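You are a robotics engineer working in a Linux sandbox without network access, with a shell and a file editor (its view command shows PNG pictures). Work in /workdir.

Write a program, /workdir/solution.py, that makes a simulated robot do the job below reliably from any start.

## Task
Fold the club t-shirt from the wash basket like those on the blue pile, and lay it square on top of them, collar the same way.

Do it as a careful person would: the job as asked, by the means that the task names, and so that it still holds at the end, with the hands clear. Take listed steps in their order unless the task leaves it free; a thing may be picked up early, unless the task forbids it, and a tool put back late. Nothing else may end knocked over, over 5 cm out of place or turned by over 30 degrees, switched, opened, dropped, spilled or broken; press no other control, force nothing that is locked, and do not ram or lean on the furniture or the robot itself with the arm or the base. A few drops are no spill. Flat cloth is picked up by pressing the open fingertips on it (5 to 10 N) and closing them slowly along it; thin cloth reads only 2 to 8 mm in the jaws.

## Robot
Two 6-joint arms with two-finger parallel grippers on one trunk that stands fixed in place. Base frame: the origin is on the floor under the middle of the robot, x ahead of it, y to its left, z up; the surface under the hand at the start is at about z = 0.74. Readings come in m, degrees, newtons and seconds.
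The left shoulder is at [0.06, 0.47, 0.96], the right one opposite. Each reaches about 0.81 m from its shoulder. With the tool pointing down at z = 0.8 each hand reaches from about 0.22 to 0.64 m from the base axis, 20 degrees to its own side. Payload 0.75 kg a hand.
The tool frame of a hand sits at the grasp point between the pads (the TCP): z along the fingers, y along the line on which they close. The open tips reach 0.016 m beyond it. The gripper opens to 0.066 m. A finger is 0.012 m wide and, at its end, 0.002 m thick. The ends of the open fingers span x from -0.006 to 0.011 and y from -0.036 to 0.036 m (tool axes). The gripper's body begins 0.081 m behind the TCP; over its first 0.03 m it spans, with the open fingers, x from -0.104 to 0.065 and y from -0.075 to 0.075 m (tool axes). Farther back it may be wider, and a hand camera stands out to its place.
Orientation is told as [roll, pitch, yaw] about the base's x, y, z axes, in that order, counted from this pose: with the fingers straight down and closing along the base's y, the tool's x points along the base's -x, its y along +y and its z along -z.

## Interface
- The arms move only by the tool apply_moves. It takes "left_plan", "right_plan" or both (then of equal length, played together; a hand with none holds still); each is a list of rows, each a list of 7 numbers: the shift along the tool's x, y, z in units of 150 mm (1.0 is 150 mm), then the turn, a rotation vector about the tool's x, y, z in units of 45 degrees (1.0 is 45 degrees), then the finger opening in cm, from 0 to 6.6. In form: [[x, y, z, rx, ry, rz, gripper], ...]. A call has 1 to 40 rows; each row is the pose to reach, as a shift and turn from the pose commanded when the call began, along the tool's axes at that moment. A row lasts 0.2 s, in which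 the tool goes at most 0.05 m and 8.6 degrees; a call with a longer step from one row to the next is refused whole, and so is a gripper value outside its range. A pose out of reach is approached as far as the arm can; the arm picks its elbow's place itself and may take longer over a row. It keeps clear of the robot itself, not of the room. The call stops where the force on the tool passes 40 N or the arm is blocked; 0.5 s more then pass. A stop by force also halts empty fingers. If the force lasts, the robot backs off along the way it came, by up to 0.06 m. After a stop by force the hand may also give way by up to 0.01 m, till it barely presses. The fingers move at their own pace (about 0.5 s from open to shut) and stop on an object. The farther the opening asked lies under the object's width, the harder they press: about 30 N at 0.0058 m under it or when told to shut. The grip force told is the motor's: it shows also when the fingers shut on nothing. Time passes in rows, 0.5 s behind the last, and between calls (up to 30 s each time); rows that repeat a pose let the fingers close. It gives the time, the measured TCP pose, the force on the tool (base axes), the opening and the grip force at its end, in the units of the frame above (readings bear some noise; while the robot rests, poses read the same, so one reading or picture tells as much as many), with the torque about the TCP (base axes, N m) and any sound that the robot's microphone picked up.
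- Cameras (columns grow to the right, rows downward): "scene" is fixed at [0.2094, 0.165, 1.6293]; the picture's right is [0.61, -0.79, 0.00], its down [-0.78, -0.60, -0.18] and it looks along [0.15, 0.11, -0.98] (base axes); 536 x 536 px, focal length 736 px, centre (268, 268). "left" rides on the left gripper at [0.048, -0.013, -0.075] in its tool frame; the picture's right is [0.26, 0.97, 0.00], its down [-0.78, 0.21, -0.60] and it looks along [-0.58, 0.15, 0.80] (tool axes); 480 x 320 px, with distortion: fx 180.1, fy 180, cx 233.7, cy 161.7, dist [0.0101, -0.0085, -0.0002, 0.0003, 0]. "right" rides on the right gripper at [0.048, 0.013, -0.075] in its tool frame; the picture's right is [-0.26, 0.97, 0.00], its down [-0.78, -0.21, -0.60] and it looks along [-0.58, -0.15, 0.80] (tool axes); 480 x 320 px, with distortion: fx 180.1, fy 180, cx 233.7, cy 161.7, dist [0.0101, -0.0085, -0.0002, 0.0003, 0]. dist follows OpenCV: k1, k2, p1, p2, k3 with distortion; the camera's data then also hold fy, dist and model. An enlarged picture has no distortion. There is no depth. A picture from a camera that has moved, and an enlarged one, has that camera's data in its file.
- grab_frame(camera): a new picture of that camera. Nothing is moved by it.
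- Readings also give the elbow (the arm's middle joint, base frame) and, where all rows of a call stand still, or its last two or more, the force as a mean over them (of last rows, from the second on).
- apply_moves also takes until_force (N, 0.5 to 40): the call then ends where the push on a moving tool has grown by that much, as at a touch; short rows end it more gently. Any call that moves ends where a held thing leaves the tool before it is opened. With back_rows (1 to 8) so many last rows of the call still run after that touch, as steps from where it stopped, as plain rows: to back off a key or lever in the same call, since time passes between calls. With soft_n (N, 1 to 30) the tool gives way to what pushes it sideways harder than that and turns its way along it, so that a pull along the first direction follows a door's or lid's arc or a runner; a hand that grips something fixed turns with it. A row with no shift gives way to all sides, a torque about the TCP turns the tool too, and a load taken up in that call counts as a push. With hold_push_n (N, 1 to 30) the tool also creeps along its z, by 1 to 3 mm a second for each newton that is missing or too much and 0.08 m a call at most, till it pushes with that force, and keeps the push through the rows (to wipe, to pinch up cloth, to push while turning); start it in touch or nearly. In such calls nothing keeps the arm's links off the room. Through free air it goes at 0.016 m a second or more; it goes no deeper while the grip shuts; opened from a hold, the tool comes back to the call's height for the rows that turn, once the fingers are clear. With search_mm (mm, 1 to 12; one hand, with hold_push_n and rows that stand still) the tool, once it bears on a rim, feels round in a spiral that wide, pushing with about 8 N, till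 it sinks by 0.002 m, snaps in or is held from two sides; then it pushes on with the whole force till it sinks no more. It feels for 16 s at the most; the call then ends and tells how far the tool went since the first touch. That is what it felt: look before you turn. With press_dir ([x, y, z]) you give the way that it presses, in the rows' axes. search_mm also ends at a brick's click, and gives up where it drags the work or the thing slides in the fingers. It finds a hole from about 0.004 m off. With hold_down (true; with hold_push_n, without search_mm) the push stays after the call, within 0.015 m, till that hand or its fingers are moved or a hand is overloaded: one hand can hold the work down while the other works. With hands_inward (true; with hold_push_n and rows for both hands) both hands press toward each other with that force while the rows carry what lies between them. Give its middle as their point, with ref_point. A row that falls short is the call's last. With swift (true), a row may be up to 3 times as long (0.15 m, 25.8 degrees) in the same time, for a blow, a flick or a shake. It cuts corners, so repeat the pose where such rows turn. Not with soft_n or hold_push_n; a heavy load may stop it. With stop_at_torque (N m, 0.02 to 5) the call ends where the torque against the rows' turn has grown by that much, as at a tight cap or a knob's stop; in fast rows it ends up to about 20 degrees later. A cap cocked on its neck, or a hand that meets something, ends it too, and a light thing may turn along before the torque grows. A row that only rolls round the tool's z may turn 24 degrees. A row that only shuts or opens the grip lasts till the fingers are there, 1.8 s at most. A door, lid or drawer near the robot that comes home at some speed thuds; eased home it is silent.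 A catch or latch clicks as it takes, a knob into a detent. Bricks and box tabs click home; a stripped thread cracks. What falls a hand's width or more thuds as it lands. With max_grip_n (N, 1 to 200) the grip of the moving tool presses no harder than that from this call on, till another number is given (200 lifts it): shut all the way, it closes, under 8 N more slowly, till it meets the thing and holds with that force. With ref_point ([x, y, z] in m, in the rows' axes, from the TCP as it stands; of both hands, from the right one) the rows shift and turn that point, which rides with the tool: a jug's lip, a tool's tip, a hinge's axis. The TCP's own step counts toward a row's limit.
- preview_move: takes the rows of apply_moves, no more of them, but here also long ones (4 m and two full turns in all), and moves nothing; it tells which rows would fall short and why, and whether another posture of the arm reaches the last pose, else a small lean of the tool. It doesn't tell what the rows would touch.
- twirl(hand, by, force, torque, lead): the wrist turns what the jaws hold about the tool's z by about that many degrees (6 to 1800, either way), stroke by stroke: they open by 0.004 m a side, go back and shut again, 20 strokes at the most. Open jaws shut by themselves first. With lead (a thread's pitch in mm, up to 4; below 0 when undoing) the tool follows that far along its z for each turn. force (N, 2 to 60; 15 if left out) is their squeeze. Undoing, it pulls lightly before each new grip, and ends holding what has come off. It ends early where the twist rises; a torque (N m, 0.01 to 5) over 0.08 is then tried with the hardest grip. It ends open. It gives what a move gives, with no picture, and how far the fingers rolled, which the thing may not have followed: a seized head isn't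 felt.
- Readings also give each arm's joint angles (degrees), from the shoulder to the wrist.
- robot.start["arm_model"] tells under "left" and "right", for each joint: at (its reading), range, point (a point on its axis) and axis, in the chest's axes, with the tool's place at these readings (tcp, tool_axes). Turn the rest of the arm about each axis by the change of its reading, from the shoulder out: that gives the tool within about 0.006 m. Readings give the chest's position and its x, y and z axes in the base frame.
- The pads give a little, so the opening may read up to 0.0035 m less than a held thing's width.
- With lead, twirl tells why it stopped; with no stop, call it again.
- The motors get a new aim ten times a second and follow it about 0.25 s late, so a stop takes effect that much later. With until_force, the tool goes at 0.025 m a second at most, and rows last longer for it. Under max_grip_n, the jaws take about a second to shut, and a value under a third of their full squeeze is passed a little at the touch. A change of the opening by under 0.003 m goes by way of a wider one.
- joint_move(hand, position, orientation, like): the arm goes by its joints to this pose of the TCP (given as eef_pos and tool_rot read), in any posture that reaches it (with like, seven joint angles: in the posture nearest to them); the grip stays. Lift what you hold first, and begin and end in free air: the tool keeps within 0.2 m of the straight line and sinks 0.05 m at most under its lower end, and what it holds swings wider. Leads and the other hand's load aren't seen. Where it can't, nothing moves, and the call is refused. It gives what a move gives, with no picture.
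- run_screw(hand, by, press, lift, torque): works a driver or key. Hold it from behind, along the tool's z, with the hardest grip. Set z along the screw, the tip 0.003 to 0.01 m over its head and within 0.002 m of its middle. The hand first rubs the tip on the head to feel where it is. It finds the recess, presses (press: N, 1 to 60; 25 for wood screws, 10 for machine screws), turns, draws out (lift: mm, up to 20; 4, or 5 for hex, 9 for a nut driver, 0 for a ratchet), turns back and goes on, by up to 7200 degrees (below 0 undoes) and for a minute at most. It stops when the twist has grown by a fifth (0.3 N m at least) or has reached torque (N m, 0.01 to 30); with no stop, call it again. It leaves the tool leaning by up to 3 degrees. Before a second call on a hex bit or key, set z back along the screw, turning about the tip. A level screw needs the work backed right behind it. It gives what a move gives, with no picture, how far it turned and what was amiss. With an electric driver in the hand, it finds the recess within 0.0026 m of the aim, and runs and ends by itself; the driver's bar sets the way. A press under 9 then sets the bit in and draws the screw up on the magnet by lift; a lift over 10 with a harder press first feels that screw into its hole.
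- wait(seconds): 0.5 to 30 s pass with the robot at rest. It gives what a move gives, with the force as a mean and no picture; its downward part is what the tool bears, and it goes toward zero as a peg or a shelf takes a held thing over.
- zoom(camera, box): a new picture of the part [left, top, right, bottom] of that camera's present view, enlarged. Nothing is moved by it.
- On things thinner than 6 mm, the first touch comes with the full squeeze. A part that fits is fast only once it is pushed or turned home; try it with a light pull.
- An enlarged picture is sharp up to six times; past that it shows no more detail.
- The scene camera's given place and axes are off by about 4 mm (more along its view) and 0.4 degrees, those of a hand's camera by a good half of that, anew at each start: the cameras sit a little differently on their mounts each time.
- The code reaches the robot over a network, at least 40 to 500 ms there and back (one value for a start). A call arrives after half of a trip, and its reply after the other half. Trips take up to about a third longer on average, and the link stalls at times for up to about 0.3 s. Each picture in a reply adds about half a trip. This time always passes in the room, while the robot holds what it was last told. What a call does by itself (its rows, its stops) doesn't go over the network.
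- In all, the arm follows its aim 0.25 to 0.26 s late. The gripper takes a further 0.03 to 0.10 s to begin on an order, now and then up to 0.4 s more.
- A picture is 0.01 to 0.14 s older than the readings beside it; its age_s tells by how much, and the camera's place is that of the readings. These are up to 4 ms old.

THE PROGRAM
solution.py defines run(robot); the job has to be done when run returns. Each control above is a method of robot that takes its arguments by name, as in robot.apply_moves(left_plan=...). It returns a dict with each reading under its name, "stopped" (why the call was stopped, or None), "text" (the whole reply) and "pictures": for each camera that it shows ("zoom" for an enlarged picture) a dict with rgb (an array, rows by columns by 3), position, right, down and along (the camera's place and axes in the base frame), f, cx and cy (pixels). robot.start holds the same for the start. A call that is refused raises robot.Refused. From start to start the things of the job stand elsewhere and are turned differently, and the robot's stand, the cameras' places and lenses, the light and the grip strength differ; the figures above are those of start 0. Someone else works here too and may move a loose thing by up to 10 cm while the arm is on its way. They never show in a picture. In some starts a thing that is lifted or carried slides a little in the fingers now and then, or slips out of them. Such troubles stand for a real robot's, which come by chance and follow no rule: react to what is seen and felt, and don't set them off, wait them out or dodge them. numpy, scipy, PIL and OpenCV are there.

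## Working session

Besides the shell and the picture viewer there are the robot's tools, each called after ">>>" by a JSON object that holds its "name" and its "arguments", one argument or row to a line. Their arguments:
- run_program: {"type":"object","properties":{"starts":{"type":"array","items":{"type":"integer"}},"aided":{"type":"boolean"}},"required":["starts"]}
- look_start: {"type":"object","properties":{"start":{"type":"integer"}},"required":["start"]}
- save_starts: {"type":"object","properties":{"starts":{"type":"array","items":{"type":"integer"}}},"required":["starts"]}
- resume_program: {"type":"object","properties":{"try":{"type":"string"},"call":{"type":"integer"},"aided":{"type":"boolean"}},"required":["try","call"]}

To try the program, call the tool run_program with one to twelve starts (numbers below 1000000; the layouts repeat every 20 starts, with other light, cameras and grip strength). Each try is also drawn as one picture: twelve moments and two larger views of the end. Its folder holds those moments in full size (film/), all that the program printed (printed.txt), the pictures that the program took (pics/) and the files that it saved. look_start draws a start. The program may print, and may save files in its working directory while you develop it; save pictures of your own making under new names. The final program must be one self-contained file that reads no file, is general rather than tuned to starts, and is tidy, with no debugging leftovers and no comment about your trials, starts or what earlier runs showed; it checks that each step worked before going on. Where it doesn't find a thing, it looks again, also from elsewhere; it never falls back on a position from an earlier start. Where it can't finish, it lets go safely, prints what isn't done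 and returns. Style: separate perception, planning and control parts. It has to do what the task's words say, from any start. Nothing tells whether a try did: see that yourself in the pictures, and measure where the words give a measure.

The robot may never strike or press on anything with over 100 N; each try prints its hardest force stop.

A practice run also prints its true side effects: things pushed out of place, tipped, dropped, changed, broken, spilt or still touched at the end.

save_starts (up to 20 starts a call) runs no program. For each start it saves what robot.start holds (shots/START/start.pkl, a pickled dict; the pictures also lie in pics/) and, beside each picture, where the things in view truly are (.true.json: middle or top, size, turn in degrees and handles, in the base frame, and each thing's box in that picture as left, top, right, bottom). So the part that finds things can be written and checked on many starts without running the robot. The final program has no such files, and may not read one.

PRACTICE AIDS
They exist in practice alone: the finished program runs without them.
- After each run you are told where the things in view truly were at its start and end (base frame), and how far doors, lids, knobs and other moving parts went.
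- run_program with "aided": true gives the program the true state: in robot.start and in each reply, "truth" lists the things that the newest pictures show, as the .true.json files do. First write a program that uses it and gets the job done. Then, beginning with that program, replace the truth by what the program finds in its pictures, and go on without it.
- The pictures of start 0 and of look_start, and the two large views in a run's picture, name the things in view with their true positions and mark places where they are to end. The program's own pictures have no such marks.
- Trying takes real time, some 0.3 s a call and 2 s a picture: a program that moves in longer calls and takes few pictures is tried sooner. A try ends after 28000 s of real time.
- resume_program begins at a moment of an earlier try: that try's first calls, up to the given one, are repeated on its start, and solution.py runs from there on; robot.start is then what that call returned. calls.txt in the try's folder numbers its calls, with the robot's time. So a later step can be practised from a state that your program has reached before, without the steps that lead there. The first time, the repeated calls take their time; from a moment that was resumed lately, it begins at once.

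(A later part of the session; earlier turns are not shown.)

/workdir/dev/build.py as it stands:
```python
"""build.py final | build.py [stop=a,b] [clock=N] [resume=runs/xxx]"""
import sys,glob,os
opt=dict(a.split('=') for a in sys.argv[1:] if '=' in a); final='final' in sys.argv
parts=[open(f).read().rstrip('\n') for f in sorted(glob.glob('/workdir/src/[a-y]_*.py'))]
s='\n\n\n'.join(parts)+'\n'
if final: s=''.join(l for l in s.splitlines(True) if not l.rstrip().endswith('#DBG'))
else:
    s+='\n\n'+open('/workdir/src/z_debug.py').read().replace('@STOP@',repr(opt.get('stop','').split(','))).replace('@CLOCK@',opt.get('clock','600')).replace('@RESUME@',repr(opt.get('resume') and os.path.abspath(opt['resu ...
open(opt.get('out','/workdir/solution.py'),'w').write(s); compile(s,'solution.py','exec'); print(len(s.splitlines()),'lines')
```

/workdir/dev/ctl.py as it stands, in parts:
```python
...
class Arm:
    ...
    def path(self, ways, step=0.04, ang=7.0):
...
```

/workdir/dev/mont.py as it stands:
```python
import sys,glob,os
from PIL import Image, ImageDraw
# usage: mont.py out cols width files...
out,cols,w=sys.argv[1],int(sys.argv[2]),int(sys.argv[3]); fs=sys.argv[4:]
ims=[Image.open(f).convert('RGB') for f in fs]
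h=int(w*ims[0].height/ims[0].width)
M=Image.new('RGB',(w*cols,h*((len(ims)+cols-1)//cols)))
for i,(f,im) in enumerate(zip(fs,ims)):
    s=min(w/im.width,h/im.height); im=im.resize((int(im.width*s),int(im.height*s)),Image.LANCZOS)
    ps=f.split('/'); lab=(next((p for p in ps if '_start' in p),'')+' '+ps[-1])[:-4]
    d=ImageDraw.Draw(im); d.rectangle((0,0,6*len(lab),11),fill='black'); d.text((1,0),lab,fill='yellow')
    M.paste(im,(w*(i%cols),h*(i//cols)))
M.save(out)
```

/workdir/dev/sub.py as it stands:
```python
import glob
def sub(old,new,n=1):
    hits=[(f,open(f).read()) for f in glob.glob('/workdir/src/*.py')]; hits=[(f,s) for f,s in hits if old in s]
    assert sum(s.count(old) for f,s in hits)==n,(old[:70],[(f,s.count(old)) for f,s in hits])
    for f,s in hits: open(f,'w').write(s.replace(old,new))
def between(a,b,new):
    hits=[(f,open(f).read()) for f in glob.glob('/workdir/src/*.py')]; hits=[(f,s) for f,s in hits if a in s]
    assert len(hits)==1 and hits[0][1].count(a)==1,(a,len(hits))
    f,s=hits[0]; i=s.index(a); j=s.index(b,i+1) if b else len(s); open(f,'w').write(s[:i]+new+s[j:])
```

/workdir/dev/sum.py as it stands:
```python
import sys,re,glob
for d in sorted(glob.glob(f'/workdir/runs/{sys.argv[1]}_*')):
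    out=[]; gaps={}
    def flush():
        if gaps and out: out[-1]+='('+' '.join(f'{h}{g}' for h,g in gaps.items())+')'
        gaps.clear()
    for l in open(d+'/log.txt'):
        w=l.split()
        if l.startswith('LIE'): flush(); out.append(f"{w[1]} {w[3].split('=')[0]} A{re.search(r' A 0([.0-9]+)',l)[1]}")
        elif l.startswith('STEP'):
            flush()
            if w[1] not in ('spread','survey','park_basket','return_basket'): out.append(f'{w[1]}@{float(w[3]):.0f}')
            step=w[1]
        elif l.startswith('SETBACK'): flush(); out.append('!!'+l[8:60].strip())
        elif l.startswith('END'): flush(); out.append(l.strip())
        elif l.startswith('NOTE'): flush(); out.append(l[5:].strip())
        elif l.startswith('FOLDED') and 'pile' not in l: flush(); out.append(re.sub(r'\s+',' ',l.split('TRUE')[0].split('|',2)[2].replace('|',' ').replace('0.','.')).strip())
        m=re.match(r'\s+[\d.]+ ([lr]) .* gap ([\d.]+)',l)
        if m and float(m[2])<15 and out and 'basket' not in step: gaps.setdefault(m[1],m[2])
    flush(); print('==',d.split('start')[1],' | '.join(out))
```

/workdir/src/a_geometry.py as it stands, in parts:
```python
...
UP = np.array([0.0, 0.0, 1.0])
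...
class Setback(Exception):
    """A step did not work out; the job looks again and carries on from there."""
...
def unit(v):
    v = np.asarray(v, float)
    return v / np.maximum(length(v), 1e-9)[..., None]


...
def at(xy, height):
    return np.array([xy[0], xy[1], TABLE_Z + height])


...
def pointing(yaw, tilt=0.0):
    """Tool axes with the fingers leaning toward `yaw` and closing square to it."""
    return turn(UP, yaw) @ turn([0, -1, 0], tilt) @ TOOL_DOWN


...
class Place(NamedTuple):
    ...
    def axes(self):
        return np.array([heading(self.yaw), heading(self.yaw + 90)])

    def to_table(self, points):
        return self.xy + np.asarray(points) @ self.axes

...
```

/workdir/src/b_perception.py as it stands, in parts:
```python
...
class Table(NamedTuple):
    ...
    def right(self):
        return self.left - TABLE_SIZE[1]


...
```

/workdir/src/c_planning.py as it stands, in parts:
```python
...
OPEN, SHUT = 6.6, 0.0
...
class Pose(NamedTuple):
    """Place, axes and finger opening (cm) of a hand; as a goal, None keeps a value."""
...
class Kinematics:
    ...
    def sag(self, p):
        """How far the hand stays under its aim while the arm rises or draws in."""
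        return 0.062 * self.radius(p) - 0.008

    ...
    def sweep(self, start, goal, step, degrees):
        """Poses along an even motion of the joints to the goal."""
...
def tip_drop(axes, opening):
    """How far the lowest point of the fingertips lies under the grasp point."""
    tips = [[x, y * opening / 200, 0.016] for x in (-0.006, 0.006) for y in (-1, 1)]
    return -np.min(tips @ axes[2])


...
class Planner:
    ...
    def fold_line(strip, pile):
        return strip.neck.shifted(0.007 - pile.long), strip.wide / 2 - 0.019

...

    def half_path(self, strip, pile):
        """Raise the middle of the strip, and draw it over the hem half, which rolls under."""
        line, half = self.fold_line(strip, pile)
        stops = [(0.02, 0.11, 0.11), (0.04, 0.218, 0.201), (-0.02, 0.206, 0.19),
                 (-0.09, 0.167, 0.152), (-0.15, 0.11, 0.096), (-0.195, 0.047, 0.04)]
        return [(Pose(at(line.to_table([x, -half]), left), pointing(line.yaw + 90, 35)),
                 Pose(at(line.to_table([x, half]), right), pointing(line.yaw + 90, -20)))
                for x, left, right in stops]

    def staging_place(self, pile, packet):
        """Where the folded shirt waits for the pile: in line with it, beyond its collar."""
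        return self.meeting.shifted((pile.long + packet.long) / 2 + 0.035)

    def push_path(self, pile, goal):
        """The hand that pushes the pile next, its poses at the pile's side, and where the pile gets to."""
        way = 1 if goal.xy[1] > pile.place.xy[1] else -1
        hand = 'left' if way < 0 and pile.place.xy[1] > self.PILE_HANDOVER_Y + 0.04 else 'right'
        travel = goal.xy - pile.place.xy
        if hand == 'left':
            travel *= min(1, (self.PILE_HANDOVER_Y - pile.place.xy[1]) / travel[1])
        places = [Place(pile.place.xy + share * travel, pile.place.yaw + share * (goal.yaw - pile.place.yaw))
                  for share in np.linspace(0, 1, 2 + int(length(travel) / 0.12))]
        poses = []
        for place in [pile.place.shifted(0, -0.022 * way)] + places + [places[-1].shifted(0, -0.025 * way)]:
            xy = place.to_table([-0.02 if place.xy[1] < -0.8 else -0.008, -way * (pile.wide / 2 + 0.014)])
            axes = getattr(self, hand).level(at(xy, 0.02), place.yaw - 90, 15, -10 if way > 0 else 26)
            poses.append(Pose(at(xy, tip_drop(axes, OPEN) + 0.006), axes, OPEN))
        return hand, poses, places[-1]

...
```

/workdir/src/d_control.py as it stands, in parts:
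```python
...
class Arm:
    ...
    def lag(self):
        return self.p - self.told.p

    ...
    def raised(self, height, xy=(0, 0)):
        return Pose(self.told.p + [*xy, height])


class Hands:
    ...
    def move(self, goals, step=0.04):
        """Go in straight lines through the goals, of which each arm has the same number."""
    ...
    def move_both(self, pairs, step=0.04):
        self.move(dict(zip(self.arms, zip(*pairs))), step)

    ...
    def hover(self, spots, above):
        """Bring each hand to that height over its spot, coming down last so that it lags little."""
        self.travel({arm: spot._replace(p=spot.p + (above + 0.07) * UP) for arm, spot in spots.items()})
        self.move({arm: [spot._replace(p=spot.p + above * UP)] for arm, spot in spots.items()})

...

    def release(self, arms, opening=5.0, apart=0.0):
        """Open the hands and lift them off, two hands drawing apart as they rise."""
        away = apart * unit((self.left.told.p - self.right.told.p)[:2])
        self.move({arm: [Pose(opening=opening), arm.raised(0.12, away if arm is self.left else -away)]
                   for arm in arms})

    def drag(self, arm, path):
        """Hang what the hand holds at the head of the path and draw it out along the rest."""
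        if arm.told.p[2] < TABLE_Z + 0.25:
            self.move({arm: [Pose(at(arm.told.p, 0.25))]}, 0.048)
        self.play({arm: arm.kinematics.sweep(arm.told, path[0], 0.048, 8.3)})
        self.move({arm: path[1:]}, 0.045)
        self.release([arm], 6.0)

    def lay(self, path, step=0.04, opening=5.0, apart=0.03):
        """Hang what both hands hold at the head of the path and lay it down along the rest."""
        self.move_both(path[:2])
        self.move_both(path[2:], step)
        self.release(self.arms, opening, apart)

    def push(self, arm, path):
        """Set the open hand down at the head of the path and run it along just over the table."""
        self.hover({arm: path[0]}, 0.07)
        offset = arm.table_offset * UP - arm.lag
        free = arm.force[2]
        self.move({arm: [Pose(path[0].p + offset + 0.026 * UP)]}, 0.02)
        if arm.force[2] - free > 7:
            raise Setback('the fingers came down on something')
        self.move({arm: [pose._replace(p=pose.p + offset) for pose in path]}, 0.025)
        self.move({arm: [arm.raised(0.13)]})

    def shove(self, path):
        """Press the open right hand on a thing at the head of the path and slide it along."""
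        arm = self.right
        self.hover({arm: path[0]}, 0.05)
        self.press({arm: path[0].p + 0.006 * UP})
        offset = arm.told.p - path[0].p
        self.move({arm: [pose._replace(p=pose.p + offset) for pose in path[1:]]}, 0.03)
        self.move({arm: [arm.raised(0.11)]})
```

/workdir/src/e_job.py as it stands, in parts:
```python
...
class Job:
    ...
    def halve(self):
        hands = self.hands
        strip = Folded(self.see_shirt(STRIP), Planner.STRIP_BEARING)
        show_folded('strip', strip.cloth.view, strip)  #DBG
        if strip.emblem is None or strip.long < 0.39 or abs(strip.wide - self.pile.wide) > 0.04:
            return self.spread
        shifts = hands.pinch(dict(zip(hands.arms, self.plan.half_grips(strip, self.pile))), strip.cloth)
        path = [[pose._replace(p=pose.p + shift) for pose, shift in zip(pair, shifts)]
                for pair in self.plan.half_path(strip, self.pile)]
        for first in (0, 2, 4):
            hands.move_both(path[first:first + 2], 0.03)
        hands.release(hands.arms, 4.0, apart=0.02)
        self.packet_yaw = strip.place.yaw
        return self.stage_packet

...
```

```bash
cd /workdir; python3 dev/sum.py 049 | cut -c1-900; for s in 163 168 170 166; do echo == $s; grep -m1 -A9 "STEP fetch_pile" runs/049_start$s/log.txt | cut -c1-330; done
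```

```text
== 162 DRAG -0.24 A.036(r3.8) | ENDS 0.34 A.055(r4.0 l6.1) | SIDE-1 0.73 A.081(r2.1 l6.1) | DRAG 0.87 A.112(r3.2) | ENDS 0.31 A.045(r7.5 l8.0) | DRAG 0.79 A.110(r1.9) | ENDS 0.36 A.056(r3.8 l4.0) | DRAG 0.65 A.087(r3.8) | ENDS 0.31 A.057(r3.5 l4.6) | DRAG 0.73 A.072(r3.4) | ENDS 0.35 A.064(r3.5 l5.1) | DRAG 0.89 A.109(r7.4) | ENDS 0.30 A.059(r5.0 l3.2) | SIDE+1 0.73 A.081(r8.0 l3.5)
== 163 DRAG -0.31 A.045(r4.5) | ENDS 0.42 A.061(r2.9 l4.2) | SIDE+1 0.99 A.092(r4.2 l1.9) | FOLD 0.96 A.118(r4.5 l2.9) | halve@138 | L .427 W .162 b .008 d .009 em [. .007](l6.7 r7.0) | stage_packet@161 | L .227 W .192 b .023 d .015 em [-.006 .021] | fetch_pile@178 | !!stopped in row 4 (right hand): the force on the tool | fetch_pile@188 | !!stopped in row 4 (right hand): the force on the tool | fetch_pile@198 | !!stopped in row 4 (right hand): the force on the tool | fetch_pile@208 | !!stopped in row 4 (right hand): the force on the tool | fetch_pile@218 | !!stopped in row 4 (right hand): the force on the tool | fetch_pile@233 | !!stopped in row 4 (right hand): the force on the tool | fetch_pile@243 | !!stopped in row 4 (right hand): the force on the tool | fetch_pile@258 | !!stopped in row 4 (right hand): the force on the tool | fetch_pile@269 | !!stopped in row 4 (right hand): the for
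== 164 DRAG -0.30 A.042(r3.9) | ENDS 0.25 A.055(r3.0 l4.0) | SIDE+1 1.04 A.091(r2.7 l3.9) | FOLD 1.05 A.118(r3.2 l4.1) | halve@139 | L .429 W .161 b .010 d .015 em [-.002 .014](l6.3 r6.6) | stage_packet@163 | L .234 W .204 b .018 d .018 em [-.011 .03 ] | fetch_pile@178 | !!stopped in row 3 (right hand): the force on the tool | fetch_pile@189 | !!stopped in row 3 (right hand): the force on the tool | fetch_pile@199 | !!stopped in row 3 (right hand): the force on the tool | fetch_pile@209 | !!stopped in row 4 (right hand): the force on the tool | fetch_pile@225 | !!stopped in row 2 (right hand): the force on the tool | fetch_pile@232 | !!stopped in row 3 (right hand): the force on the tool | fetch_pile@241 | !!stopped in row 3 (right hand): the force on the tool | fetch_pile@251 | !!stopped in row 3 (right hand): the force on the tool | fetch_pile@261 | !!stopped in row 3 (right hand): the
== 166 DRAG -0.17 A.046(r3.2) | ENDS 0.32 A.059(r3.2 l3.6) | SIDE+1 1.06 A.102(r3.2 l3.6) | FOLD 0.99 A.121(r4.0 l4.4) | halve@144 | L .437 W .178 b .011 d .016 em [-.004 -.007](l2.8 r6.8) | stage_packet@169 | L .220 W .213 b .022 d .022 em [-.008 -.005] | fetch_pile@184 | !!stopped in row 2 (right hand): the force on the tool | fetch_pile@194 | !!stopped in row 31 (right hand): the force on the too | fetch_pile@213 | !!the pile is not in sight | fetch_pile@223 | !!the pile is not in sight | fetch_pile@233 | !!the pile is not in sight | fetch_pile@243 | !!the pile is not in sight | fetch_pile@254 | !!the pile is not in sight | fetch_pile@264 | !!the pile is not in sight | fetch_pile@274 | !!the pile is not in sight | END 284.5
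== 168 DRAG -0.29 A.041(r4.4) | ENDS 0.42 A.056(r3.4 l4.1) | DRAG 0.83 A.087(r3.4) | ENDS 0.16 A.045(r6.8 l3.4) | DRAG 0.13 A.048(r2.7) | ENDS 0.27 A.056(r4.4 l3.4) | ENDS 0.78 A.080(r7.1 l3.1) | SIDE-1 0.91 A.086(r3.4 l2.4) | SIDE+1 0.66 A.112(r4.1 l4.4) | FOLD 1.09 A.128(r4.1 l3.7) | halve@304 | L .435 W .160 b .007 d .005 em [-.001 .009](l6.1 r7.1) | stage_packet@327 | L .232 W .201 b .008 d .012 em [. .006] | fetch_pile@342 | !!stopped in row 2 (right hand): the force on the tool | fetch_pile@352 | !!stopped in row 3 (right hand): the force on the tool | fetch_pile@361 | !!stopped in row 3 (right hand): the force on the tool | fetch_pile@374 | !!stopped in row 2 (right hand): the force on the tool | fetch_pile@383 | !!stopped in row 2 (right hand): the force on the tool | fetch_pile@392 | !!stopped in row 3 (right hand): the force on the tool | fetch_pile@401
== 170 DRAG -0.26 A.046(r3.8) | ENDS 0.26 A.060(r4.1 l4.3) | SIDE-1 0.59 A.068(r2.4 l4.1) | DRAG 0.30 A.052(r3.5) | ENDS 0.05 A.044(r3.2 l2.7) | SIDE+1 1.04 A.101(r5.7 l6.5) | FOLD 0.99 A.123(r3.5 l2.2) | halve@254 | L .421 W .168 b .010 d .020 em [-. .006](l3.5 r7.8) | stage_packet@282 | L .244 W .190 b .011 d .015 em [-.01 .008] | fetch_pile@299 | !!stopped in row 2 (right hand): the force on the tool | fetch_pile@316 | !!stopped in row 2 (right hand): the force on the tool | fetch_pile@324 | !!stopped in row 2 (right hand): the force on the tool | fetch_pile@340 | !!stopped in row 2 (right hand): the force on the tool | fetch_pile@349 | !!stopped in row 2 (right hand): the force on the tool | fetch_pile@364 | !!stopped in row 2 (right hand): the force on the tool | fetch_pile@372 | !!stopped in row 2 (right hand): the force on the tool | fetch_pile@387 | !!stopped in row 2 (right hand
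== 163
STEP fetch_pile at 177.6
  180.8 r [ 0.29  -0.588  1.466] e[ 4 -5 -1] F[ 0  1 -2] tilt 65 gap 65.9 q[-30 -12  28   3  99 162] t2
register [-1.8 -2.  -0.9] {'near': (166, 0.183, 0.002), 'right': (124, -1.054, 0.003)}
FOLDED |pile [ 0.38  -0.841] 1.4|L 0.220 W 0.176 b 0.005 d 0.011|em [0.002 0.001] 
  183.5 r [ 0.363 -0.965  0.902] e[ 7  7 -9] F[-3  4 -1] tilt 0 gap 65.9 q[-58  57  29   0  96  31] t2
  184.5 r [ 0.363 -0.965  0.832] e[12 -5 28] F[-4  7 20] tilt 0 gap 65.9 q[-58  55  39  -1  82  31] t1
  185.8 r [ 0.351 -0.96   0.766] e[ 27 -21  87] F[-1  0  1] tilt 8 gap 65.9 q[-58  54  44  -2  75  31] t1
TEXT ["right joints allow a turn about the tool's z of: [140.0, -200.0]", 'stops so far: 1, the hardest at 49 N', 'stopped in row 4 (right hand): the force on the tool passed its limit at 49 N (the readings are from after the stop); the commanded pose is now the measured one']
SETBACK stopped in row 4 (right hand): the force on the tool passed its limit at 49 N (the readings are from after the stop); the commanded pose is now the measured one
  186.5 r [ 0.378 -0.981  0.864] e[-2  3 -9] F[ 2 -1  0] tilt 8 gap 65.9 q[-58  54  44  -2  76  31] t1
== 168
STEP fetch_pile at 342.3
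  345.3 r [ 0.317 -0.504  1.466] e[-3 -4 -8] F[ 0  2 -2] tilt 65 gap 65.6 q[-13 -17  37   5  95 161] t2
register [ 0.3 -0.4 -0. ] {'near': (137, 0.19, 0.001), 'left': (40, 0.353, 0.001), 'right': (130, -0.851, 0.003)}
FOLDED |pile [ 0.387 -0.634] 0.9|L 0.222 W 0.179 b 0.005 d 0.010|em [0.    0.001] 
  348.0 r [ 0.381 -0.76   0.903] e[-3  5 -8] F[ 0 -2  3] tilt 10 gap 65.6 q[-45  24  89   8  74  41] t2
  349.3 r [ 0.381 -0.76   0.833] e[  8 -20  42] F[1 0 2] tilt 6 gap 65.6 q[-46  25  91   7  64  40] t1
TEXT ["right joints allow a turn about the tool's z of: [130.0, -210.0]", 'stops so far: 1, the hardest at 40 N', 'stopped in row 2 (right hand): the force on the tool passed its limit at 40 N (the readings are from after the stop); the commanded pose is now the measured one']
SETBACK stopped in row 2 (right hand): the force on the tool passed its limit at 40 N (the readings are from after the stop); the commanded pose is now the measured one
  350.1 r [ 0.388 -0.78   0.885] e[-2  3 -8] F[ 0  0 -1] tilt 6 gap 65.6 q[-46  25  90   7  66  40] t1
  351.7 r [ 0.388 -0.78   1.005] e[  0   2 -11] F[ 0  0 -1] tilt 6 gap 65.6 q[-46  20  76   6  86  42] t1
== 170
STEP fetch_pile at 299.4
  302.6 r [ 0.313 -0.525  1.466] e[ 9 -2  0] F[ 0  1 -2] tilt 65 gap 65.6 q[-13 -10  25   1 101 162] t2
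register [-5.7 -1.2  3.4] {'near': (158, 0.226, 0.0), 'left': (24, 0.084, 0.001), 'right': (76, -0.901, 0.013)}
  305.4 r [ 0.109 -0.275  1.459] e[1 0 3] F[1 0 0] tilt 61 gap 65.6 q[ 71 -17  28   4 108 142] t1
register [1.7 3.1 2.1] {'near': (212, 0.226, 0.001), 'left': (98, 0.297, 0.001)}
  308.1 r [ 0.309 -0.4    1.466] e[ 0 -1 -2] F[1 1 2] tilt 65 gap 65.6 q[ 14 -14  31   2  98 162] t2
register [3.8 0.2 2.9] {'near': (156, 0.226, 0.001), 'left': (43, 0.297, 0.003)}
  310.2 r [ 0.304 -0.556  1.466] e[8 6 2] F[-1  0 -4] tilt 65 gap 65.6 q[-16 -10  25  -3 101 164] t1
register [ 2.4 -1.7  2.6] {'near': (157, 0.226, 0.001), 'right': (151, -0.903, 0.001)}
FOLDED |pile [ 0.424 -0.684] 0.7|L 0.224 W 0.179 b 0.004 d 0.010|em [0.    0.001] 
== 166
STEP fetch_pile at 184.0
  187.3 r [ 0.293 -0.584  1.466] e[ 5 -3 -4] F[0 0 2] tilt 65 gap 66.0 q[-27 -14  33   1  97 162] t2
register [ 2.7 -1.4 -1.1] {'near': (167, 0.236, 0.001), 'far': (71, 0.85, 0.001)}
FOLDED |pile [ 0.436 -0.846] 0.8|L 0.226 W 0.180 b 0.004 d 0.011|em [-0.002  0.002] 
  190.2 r [ 0.418 -0.972  0.903] e[ -1   4 -12] F[-3  4 -1] tilt 12 gap 66.0 q[-52  58  28  -7  86  37] t2
  191.5 r [ 0.418 -0.972  0.833] e[0 5 4] F[0 0 0] tilt 10 gap 66.0 q[-52  59  36  -7  78  38] t1
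TEXT ["right joints allow a turn about the tool's z of: [130.0, -210.0]", 'stops so far: 1, the hardest at 40 N', 'stopped in row 2 (right hand): the force on the tool passed its limit at 40 N (the readings are from after the stop); the commanded pose is now the measured one']
SETBACK stopped in row 2 (right hand): the force on the tool passed its limit at 40 N (the readings are from after the stop); the commanded pose is now the measured one
  192.3 r [ 0.418 -0.967  0.847] e[-1  1 -6] F[ 1  1 -2] tilt 10 gap 66.0 q[-52  59  35  -7  79  38] t1
  194.0 r [ 0.418 -0.967  0.967] e[ 2  1 -6] F[ 2 -4  1] tilt 15 gap 66.0 q[-52  51  30  -5  86  36] t1
```

View /workdir/runs/049_start166/film.png

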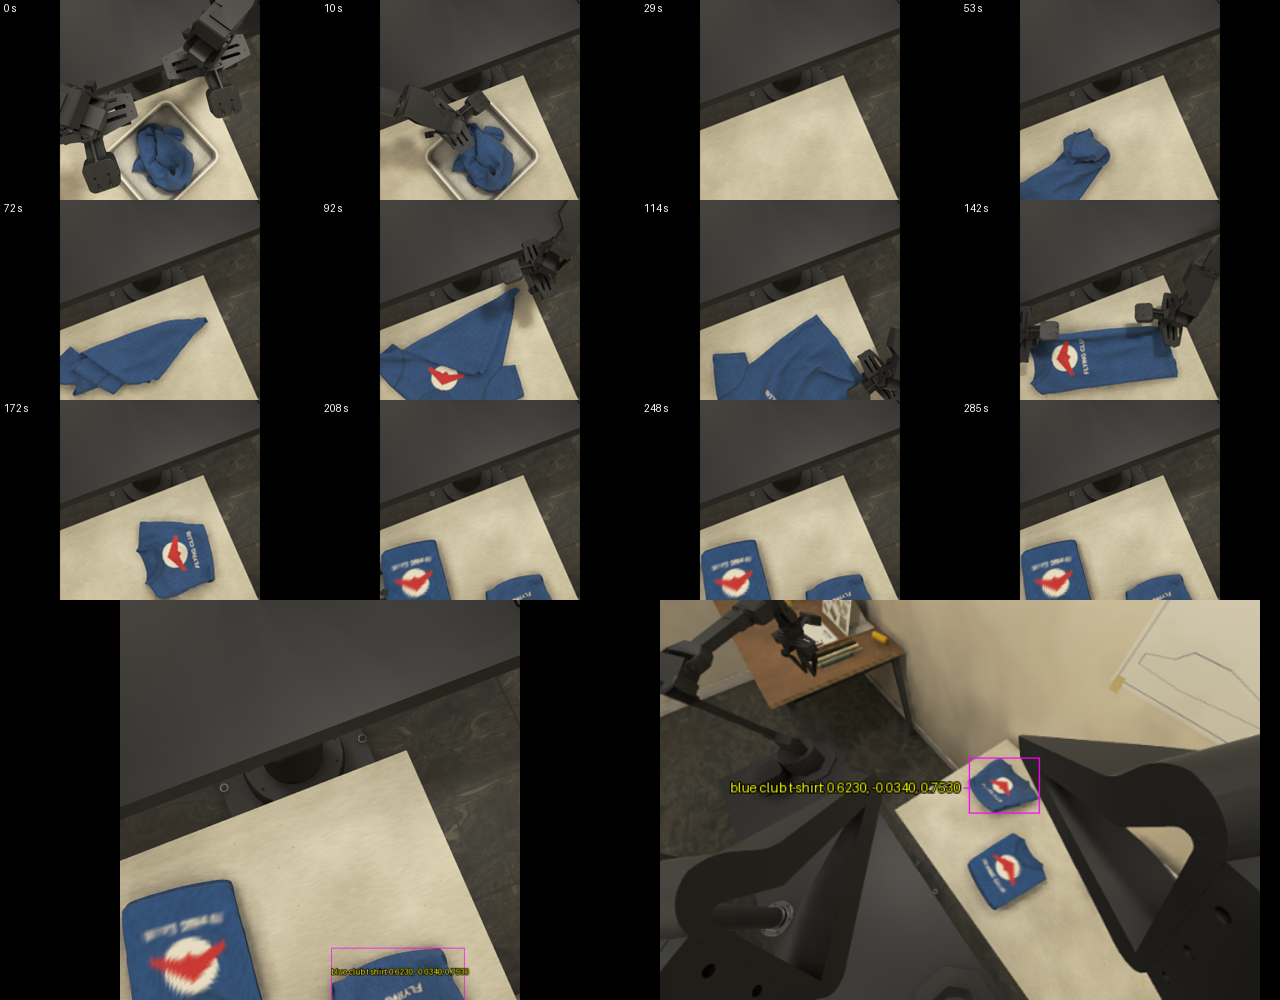

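```bash
cd /workdir
f=""; for s in 163 164 166 168 170; do f="$f $(ls runs/049_start$s/d*_lie.png | tail -1) $(ls runs/049_start$s/d*_strip.png | head -1) $(ls runs/049_start$s/d*_packet.png | head -1) $(ls runs/049_start$s/film/* | tail -1)"; done; python3 dev/mont.py /tmp/m.png 4 380 $f; python3 dev/mont.py /tmp/m2.png 6 280 runs/049_start162/d*_lie.png runs/049_start168/d*_lie.png runs/049_start170/d*_lie.png;  grep -A9 "STEP fetch_pile at 194" runs/049_start166/log.txt | cut -c1-200
```

```text
STEP fetch_pile at 194.0
  196.2 r [ 0.29  -0.59   1.466] e[-7 10  2] F[ 0  0 -1] tilt 65 gap 66.0 q[-22 -16  34  -6  97 163] t2
register [ 3.6 -1.5 -1. ] {'near': (169, 0.236, 0.001), 'far': (70, 0.845, 0.001)}
FOLDED |pile [ 0.436 -0.831] 0.8|L 0.225 W 0.179 b 0.004 d 0.011|em [-0.     0.001] 
  199.2 r [ 0.417 -0.957  0.903] e[-5  0  9] F[-3  3 -1] tilt 8 gap 66.0 q[-53  54  32  -5  87  37] t2
  200.3 r [ 0.417 -0.957  0.833] e[-3 -4 13] F[0 0 1] tilt 8 gap 66.0 q[-53  56  42  -5  75  37] t1
  201.6 r [ 0.42  -0.953  0.777] e[-2 -6 12] F[-1  0  1] tilt 8 gap 66.0 q[-52  60  44  -5  69  38] t1
  208.2 r [ 0.366 -0.154  0.751] e[  29 -236    4] F[-1  1  2] tilt 8 gap 65.6 q[  9  24 125  15  29  91] t7
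TEXT ["right joints allow a turn about the tool's z of: [80.0, -260.0]", 'stops so far: 2, the hardest at 40 N', 'stopped in row 31 (right hand): the force on the tool passed its limit at 40 N (the re
SETBACK stopped in row 31 (right hand): the force on the tool passed its limit at 40 N (the readings are from after the stop); the commanded pose is now the measured one
```

View /tmp/m.png

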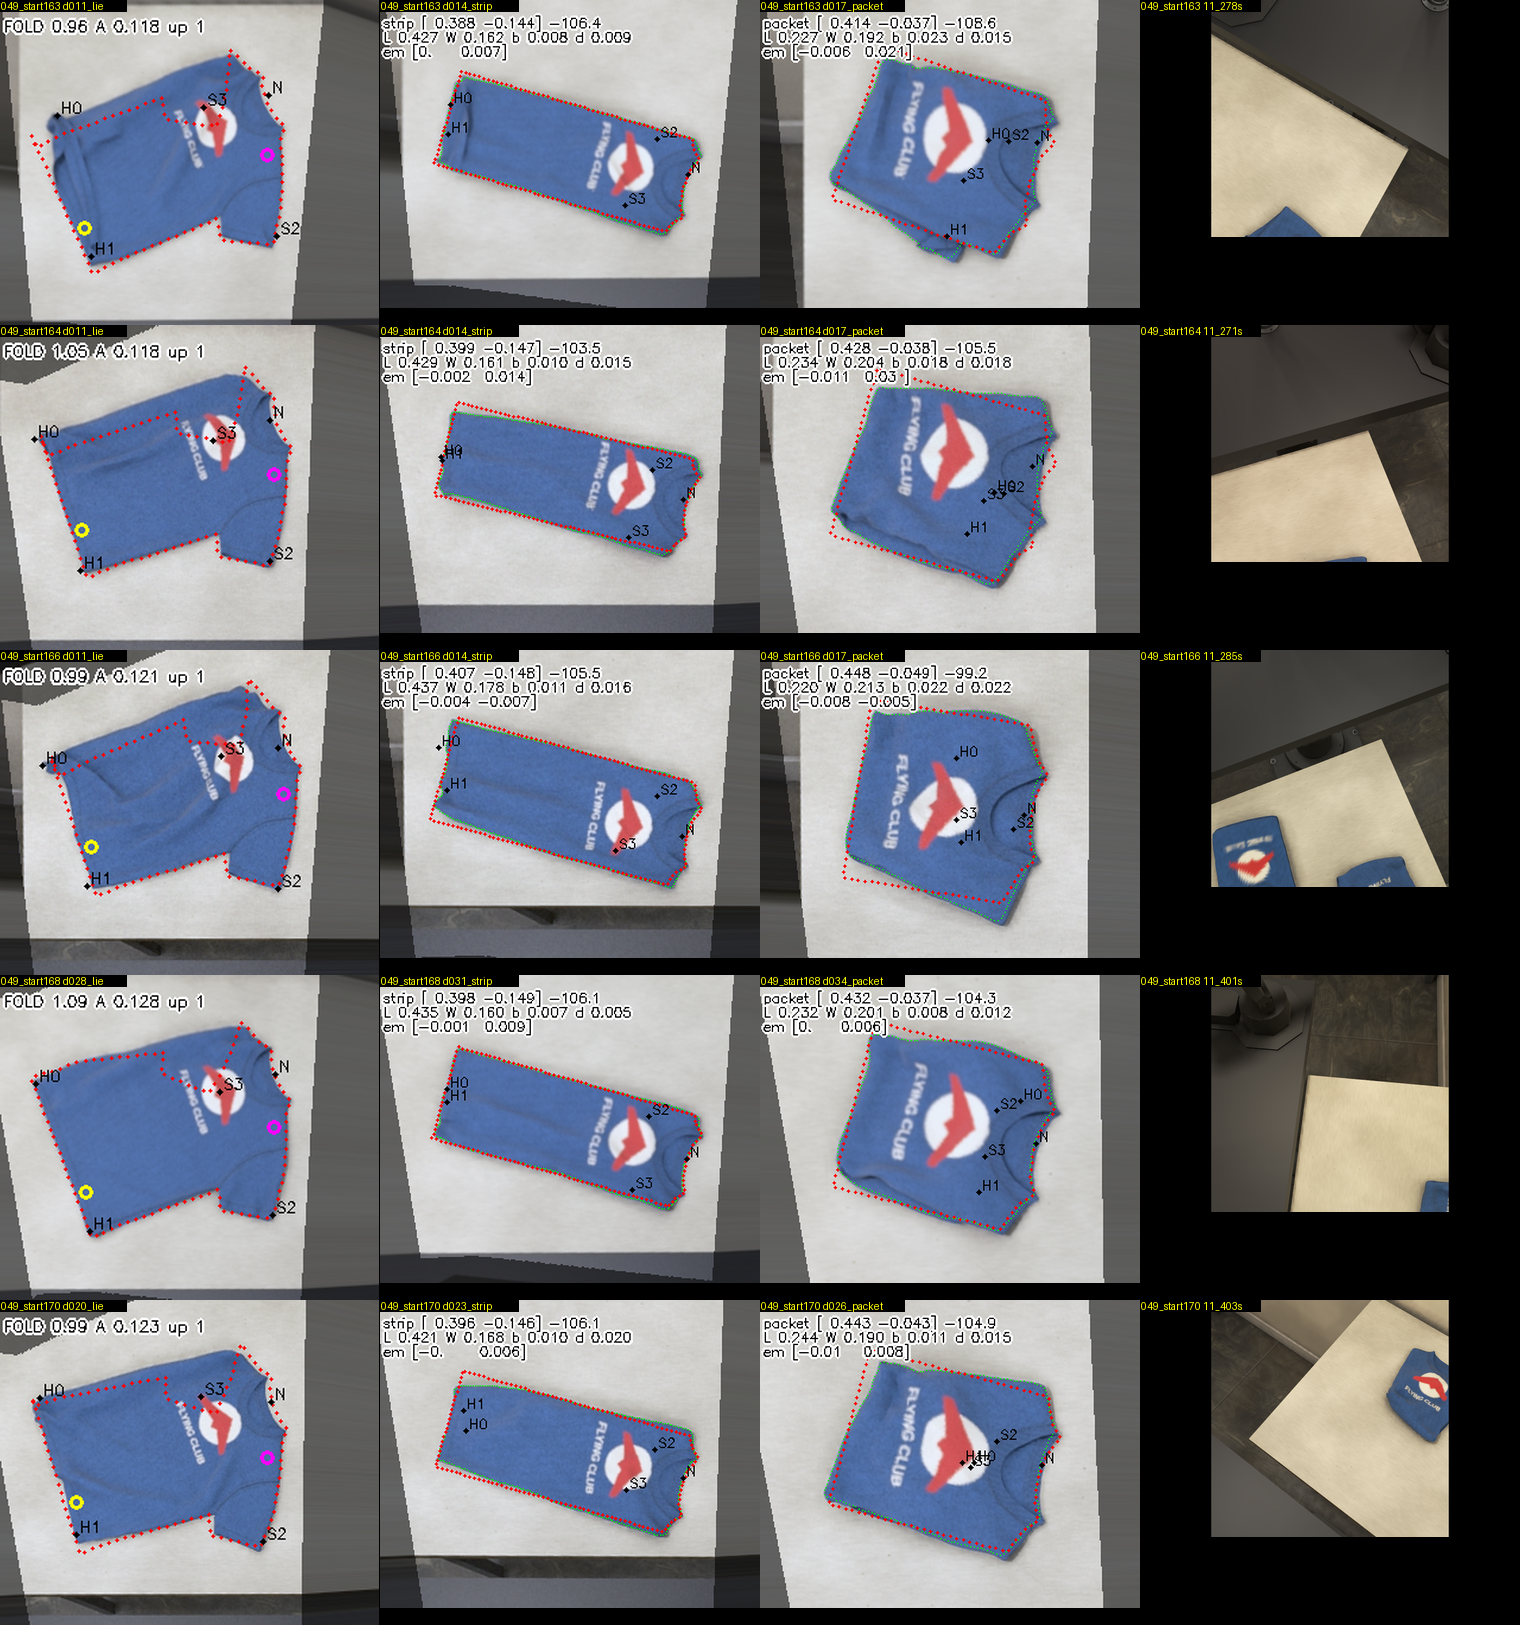

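View /tmp/m2.png

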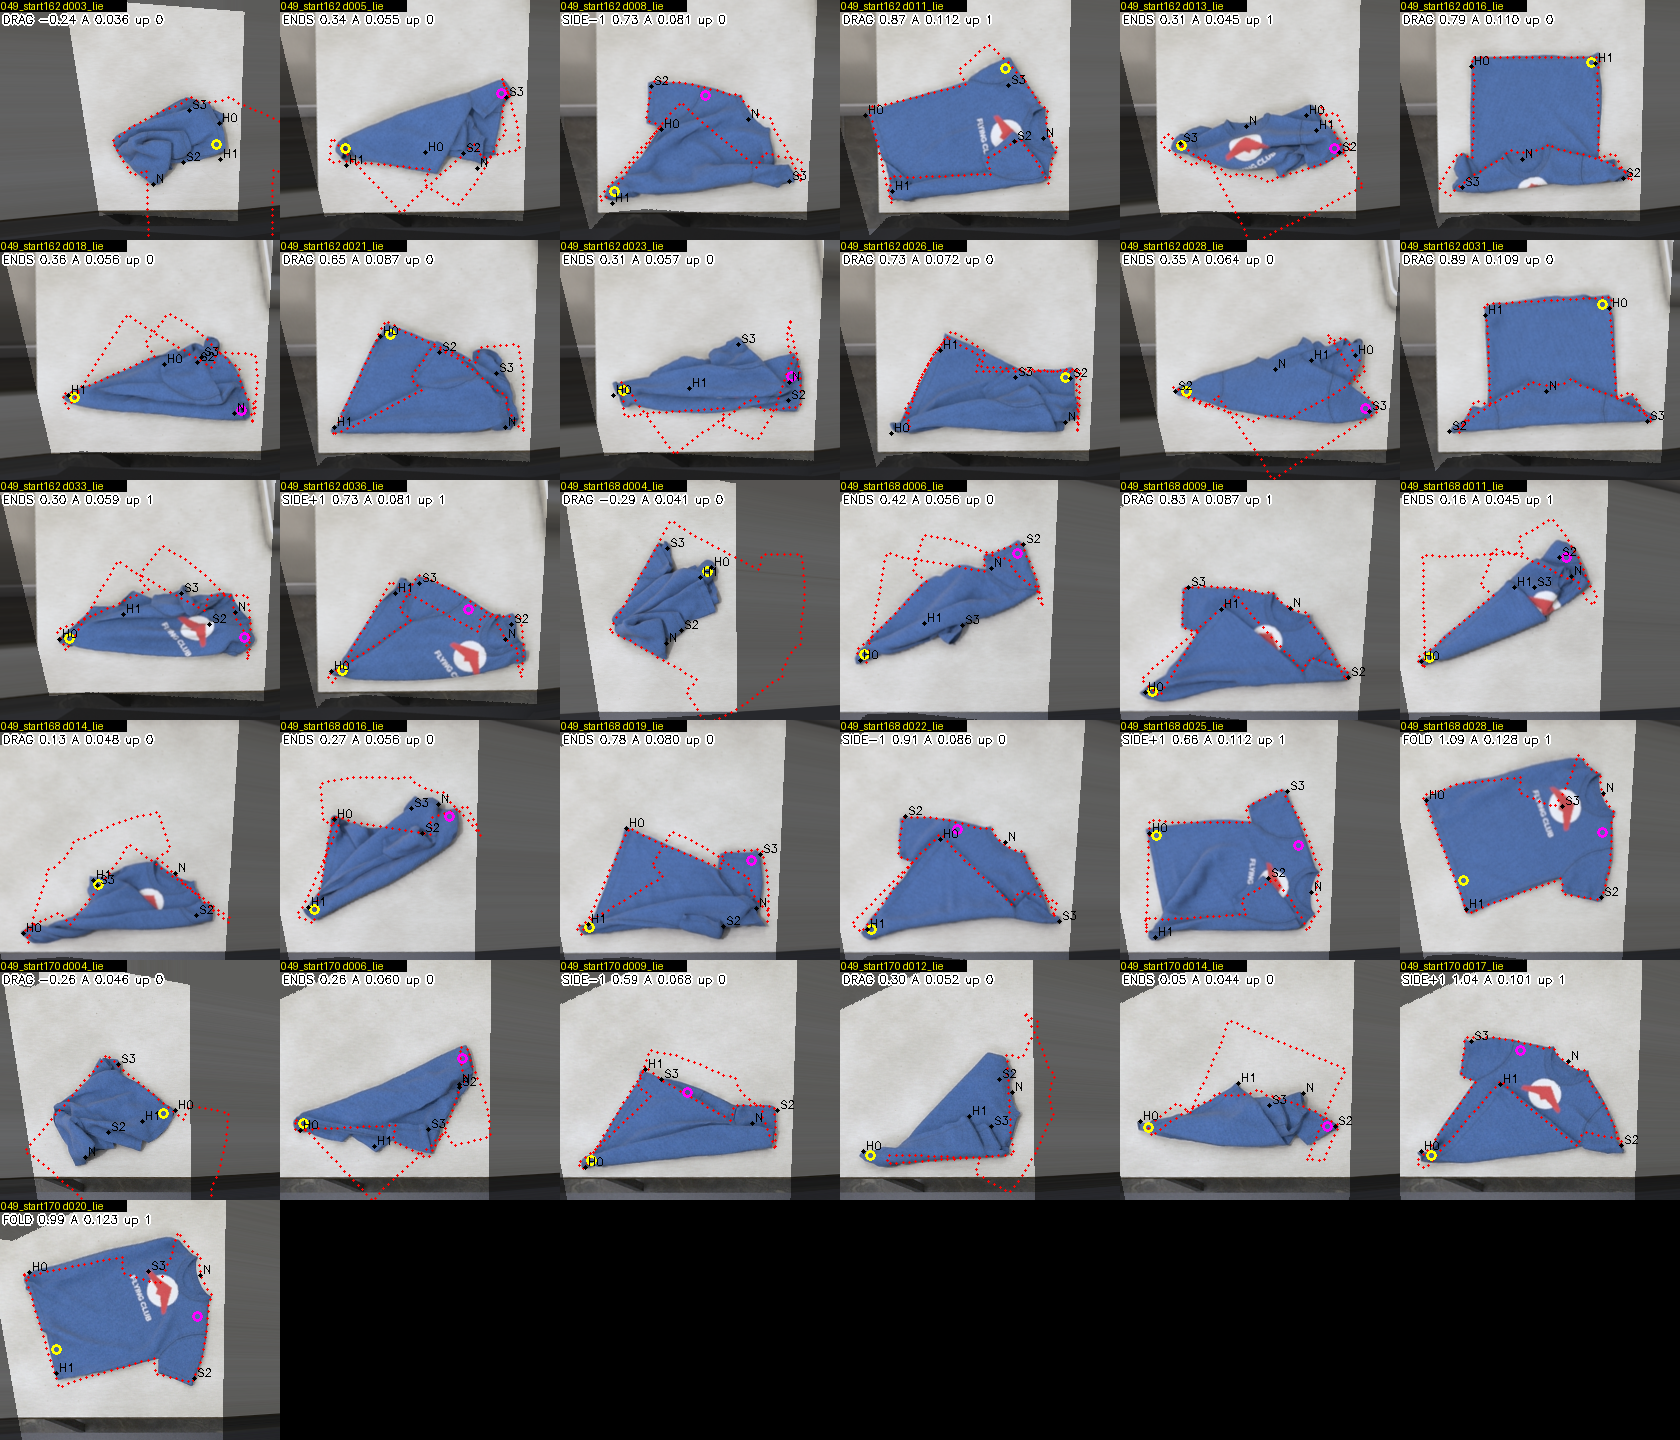

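```bash
cd /workdir/dev
cat > /tmp/e10.py <<'EOF'
from sub import *
between('    def half_path(','    def staging_place','''    def half_path(self, strip, pile):
        """Raise the middle of the strip a little, and draw it over the hem half, which doubles under it."""
        line, half = self.fold_line(strip, pile)
        stops = [(0.0, 0.07, 1), (-0.015, 0.12, 1), (-0.065, 0.113, 0.8),
                 (-0.115, 0.085, 0.5), (-0.15, 0.055, 0.3), (-0.165, 0.04, 0.3)]

        def pose(kinematics, y, tilt, x, height, rising):
            xy = line.to_table([x, y])
            return Pose(at(xy, height + rising * kinematics.sag(xy)), pointing(line.yaw + 90, tilt))

        return [(pose(self.left, -half, 35, *stop), pose(self.right, half, -20, *stop)) for stop in stops]

''')
sub('''        for first in (0, 2, 4):
            hands.move_both(path[first:first + 2], 0.03)
        hands.release(hands.arms, 4.0, apart=0.02)
''','''        hands.lay(path, 0.03, 4.0, 0.01, -0.035 * strip.place.axes[0])
''')
between('    def release(','    def drag(','''    def release(self, arms, opening=5.0, apart=0.0, onward=(0, 0)):
        """Open the hands, brush the pinched cloth over by moving onward, and lift them off, drawing apart."""
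        away = apart * unit((self.left.told.p - self.right.told.p)[:2])
        self.move({arm: [Pose(opening=opening), arm.raised(0.004, onward),
                         arm.raised(0.12, onward + (away if arm is self.left else -away))] for arm in arms})

''')
sub("def lay(self, path, step=0.04, opening=5.0, apart=0.03):","def lay(self, path, step=0.04, opening=5.0, apart=0.03, onward=(0, 0)):")
sub("self.release(self.arms, opening, apart)","self.release(self.arms, opening, apart, onward)")
sub("place.yaw - 90, 15, -10 if way > 0 else 26)","place.yaw + 90 * way, 15, -4 if way > 0 else 26)")
sub("tip_drop(axes, OPEN) + 0.006), axes, OPEN))","tip_drop(axes, OPEN) + 0.009), axes, OPEN))")
between('    def push(self, arm, path):','    def shove(','''    def push(self, arm, path):
        """Set the open hand down at the head of the path and run it along just over the table."""
        def aim(pose, above=0.0):
            return pose._replace(p=pose.p + above * UP - np.clip(arm.lag[2], -0.03, 0.004) * UP)

        self.hover({arm: path[0]}, 0.07)
        free = arm.force[2]
        self.move({arm: [aim(path[0], 0.024)]}, 0.02)
        if arm.force[2] - free > 7:
            raise Setback('the fingers came down on something')
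        for pose in path:
            self.move({arm: [aim(pose)]}, 0.025)
        self.move({arm: [arm.raised(0.13)]})

''')
EOF
PYTHONPATH=. python3 /tmp/e10.py && cd .. && python3 dev/build.py && python3 -W ignore dev/mock2.py 12 && python3 dev/build.py resume=runs/049_start164 stop=fetch_pile && grep -E "STEP (halve|stage)" runs/049_start164/log.txt; grep -E " 13[89]\.[0-9] " runs/049_start164/calls.txt
```

```text
1642 lines
12 state 7 time 255 basket [0.005 0.   ]
1642 lines
STEP halve at 138.7
STEP stage_packet at 163.4
79 138.7 s apply_moves
```

>>> {"name": "resume_program", "arguments": {
  "try": "049_start164",
  "call": 79,
  "aided": true
}}

```text
start 164: the program ran to its end; ended at 176 s after 23 calls; force stops 0; side effects: none; picture: runs/050_start164/film.png
truly, at the start (base frame, m): blue club t-shirt middle [0.426, -0.019, 0.776], its own corners (two of the hem, then the upper outer ends) [[0.389, -0.041, 0.746], [0.421, 0.009, 0.745], [0.43, 0.072, 0.745], [0.443, -0.078, 0.745]], the middle of its top edge [0.462, 0.033, 0.769], 19% lying open; wash basket middle [0.417, -0.015, 0.77], turned -112.0 degrees
truly, at the end (base frame, m): blue club t-shirt middle [0.573, -0.02, 0.754], its own corners (two of the hem, then the upper outer ends) [[0.504, -0.018, 0.741], [0.503, -0.036, 0.741], [0.651, 0.017, 0.746], [0.616, -0.095, 0.741]], the middle of its top edge [0.71, -0.028, 0.742], 28% lying open
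```

```bash
cd /workdir; cut -c1-260 runs/050_start164/log.txt | sed 's/ q\[.*//' ; ls runs/050_start164/film runs/050_start164/pics; python3 dev/mont.py /tmp/m.png 3 520 runs/050_start164/d*_packet.png $(ls runs/050_start164/pics/*zoom.png | tail -1) $(ls runs/050_start164/film/* | sed -n '7p;9p;10p;12p')
```

```text
resumed 138.7 138.7 halve
STEP halve at 138.7
  141.4 l [0.25 0.6  1.07] e[ 4  0 -2] F[1 1 1] tilt 0 gap 35.6
  141.4 r [ 0.109 -0.275  1.459] e[ 4  3 -1] F[ 1  0 -3] tilt 61 gap 66.0
register [1.  3.3 1. ] {'near': (189, 0.187, 0.001), 'left': (115, 0.185, 0.001)}
FOLDED |strip [ 0.4   -0.147] -103.5|L 0.429 W 0.161 b 0.009 d 0.015|em [-0.002  0.014] TRUE [[0.434, 0.068, 0.742], [0.429, 0.065, 0.748], [0.412, -0.289, 0.746], [0.299, -0.248, 0.741]] neck [0.362, -0.341, 0.742] top 0.764
  145.4 l [ 0.343 -0.118  0.873] e[ -7   2 -10] F[-1  3  1] tilt 36 gap 49.6
  145.4 r [ 0.463 -0.147  0.874] e[ 2 -2 -6] F[-2 -1  0] tilt 20 gap 50.0
  146.6 l [ 0.343 -0.118  0.803] e[-4  1 -5] F[0 0 1] tilt 36 gap 49.6
  146.6 r [ 0.463 -0.147  0.804] e[ 2 -1 -2] F[ 0 -1  1] tilt 20 gap 50.0
shift left [-0.004 -0.   ] 0.009
shift right [ 0.002 -0.002] 0.004
  148.0 l [ 0.343 -0.119  0.778] e[-5  4 -8] F[-2  2  2] tilt 36 gap 49.6
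  148.0 r [ 0.463 -0.148  0.775] e[ 2 -1 -2] F[1 0 0] tilt 20 gap 50.0
  149.1 l [ 0.344 -0.123  0.763] e[-2  0  4] F[-2  5 10] tilt 36 gap 49.4
  149.1 r [ 0.463 -0.148  0.758] e[ 2 -1 -1] F[1 0 2] tilt 20 gap 50.0
  149.9 r [ 0.463 -0.148  0.755] e[ 3 -1  0] F[ 0 -1  5] tilt 20 gap 50.0
  155.5 l [ 0.344 -0.123  0.763] e[-1 -2  4] F[0 3 7] tilt 36 gap 6.3
  155.5 r [ 0.463 -0.148  0.755] e[1 0 0] F[-2 -1  8] tilt 20 gap 6.8
  157.0 l [ 0.343 -0.104  0.892] e[ -4   2 -24] F[ 3 -5  0] tilt 35 gap 6.2
  157.0 r [ 0.469 -0.134  0.885] e[ -3  -3 -20] F[-2 -2 -1] tilt 20 gap 6.3
  159.2 l [0.378 0.042 0.788] e[ -5   1 -11] F[ 1 -3  1] tilt 35 gap 6.2
  159.2 r [0.504 0.011 0.79 ] e[-4  1 -8] F[0 1 1] tilt 19 gap 6.2
  161.3 l [0.376 0.079 0.908] e[ -2   7 -19] F[ 1  1 -2] tilt 35 gap 40.1
  161.3 r [0.522 0.043 0.91 ] e[ -5   0 -34] F[0 0 0] tilt 31 gap 40.1
STEP stage_packet at 161.3
  163.9 l [0.25 0.6  1.07] e[ 4  3 -2] F[1 0 1] tilt 0 gap 36.2
  163.9 r [ 0.109 -0.275  1.459] e[ 3  4 -3] F[1 0 2] tilt 61 gap 66.0
register [1.  3.5 1. ] {'near': (187, 0.187, 0.0), 'left': (114, 0.185, 0.001)}
FOLDED |packet [ 0.435 -0.054] -99.6|L 0.232 W 0.171 b 0.014 d 0.008|em [-0.004  0.014] TRUE [[0.438, 0.046, 0.742], [0.417, 0.042, 0.741], [0.478, -0.093, 0.745], [0.365, -0.058, 0.741]] neck [0.433, -0.152, 0.742] top 0.783
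  167.1 r [ 0.44  -0.024  0.876] e[-1 -3 -4] F[1 0 0] tilt 0 gap 66.0
  168.2 r [ 0.44  -0.024  0.806] e[ 0 -2 -4] F[0 1 0] tilt 0 gap 66.0
  169.2 r [ 0.44  -0.022  0.782] e[-1 -5 -8] F[-3 -4  2] tilt 0 gap 66.0
  170.2 r [ 0.441 -0.019  0.762] e[ 3 -2  3] F[-3 -5 10] tilt 0 gap 65.6
  174.7 r [ 0.584 -0.025  0.762] e[-6  6  0] F[-6 -2  8] tilt 34 gap 66.0
  175.9 r [ 0.584 -0.025  0.872] e[ -8   1 -35] F[ 0  0 -1] tilt 34 gap 66.0
STEP fetch_pile at 175.9
runs/050_start164/film:
00_0s.png
01_10s.png
02_29s.png
03_42s.png
04_53s.png
05_73s.png
06_87s.png
07_108s.png
08_120s.png
09_137s.png
10_164s.png
11_176s.png

runs/050_start164/pics:
103_right.json
103_right.png
104_zoom.json
104_zoom.png
108_left.json
108_left.png
109_right.json
109_right.png
120_right.json
120_right.png
121_zoom.json
121_zoom.png
```

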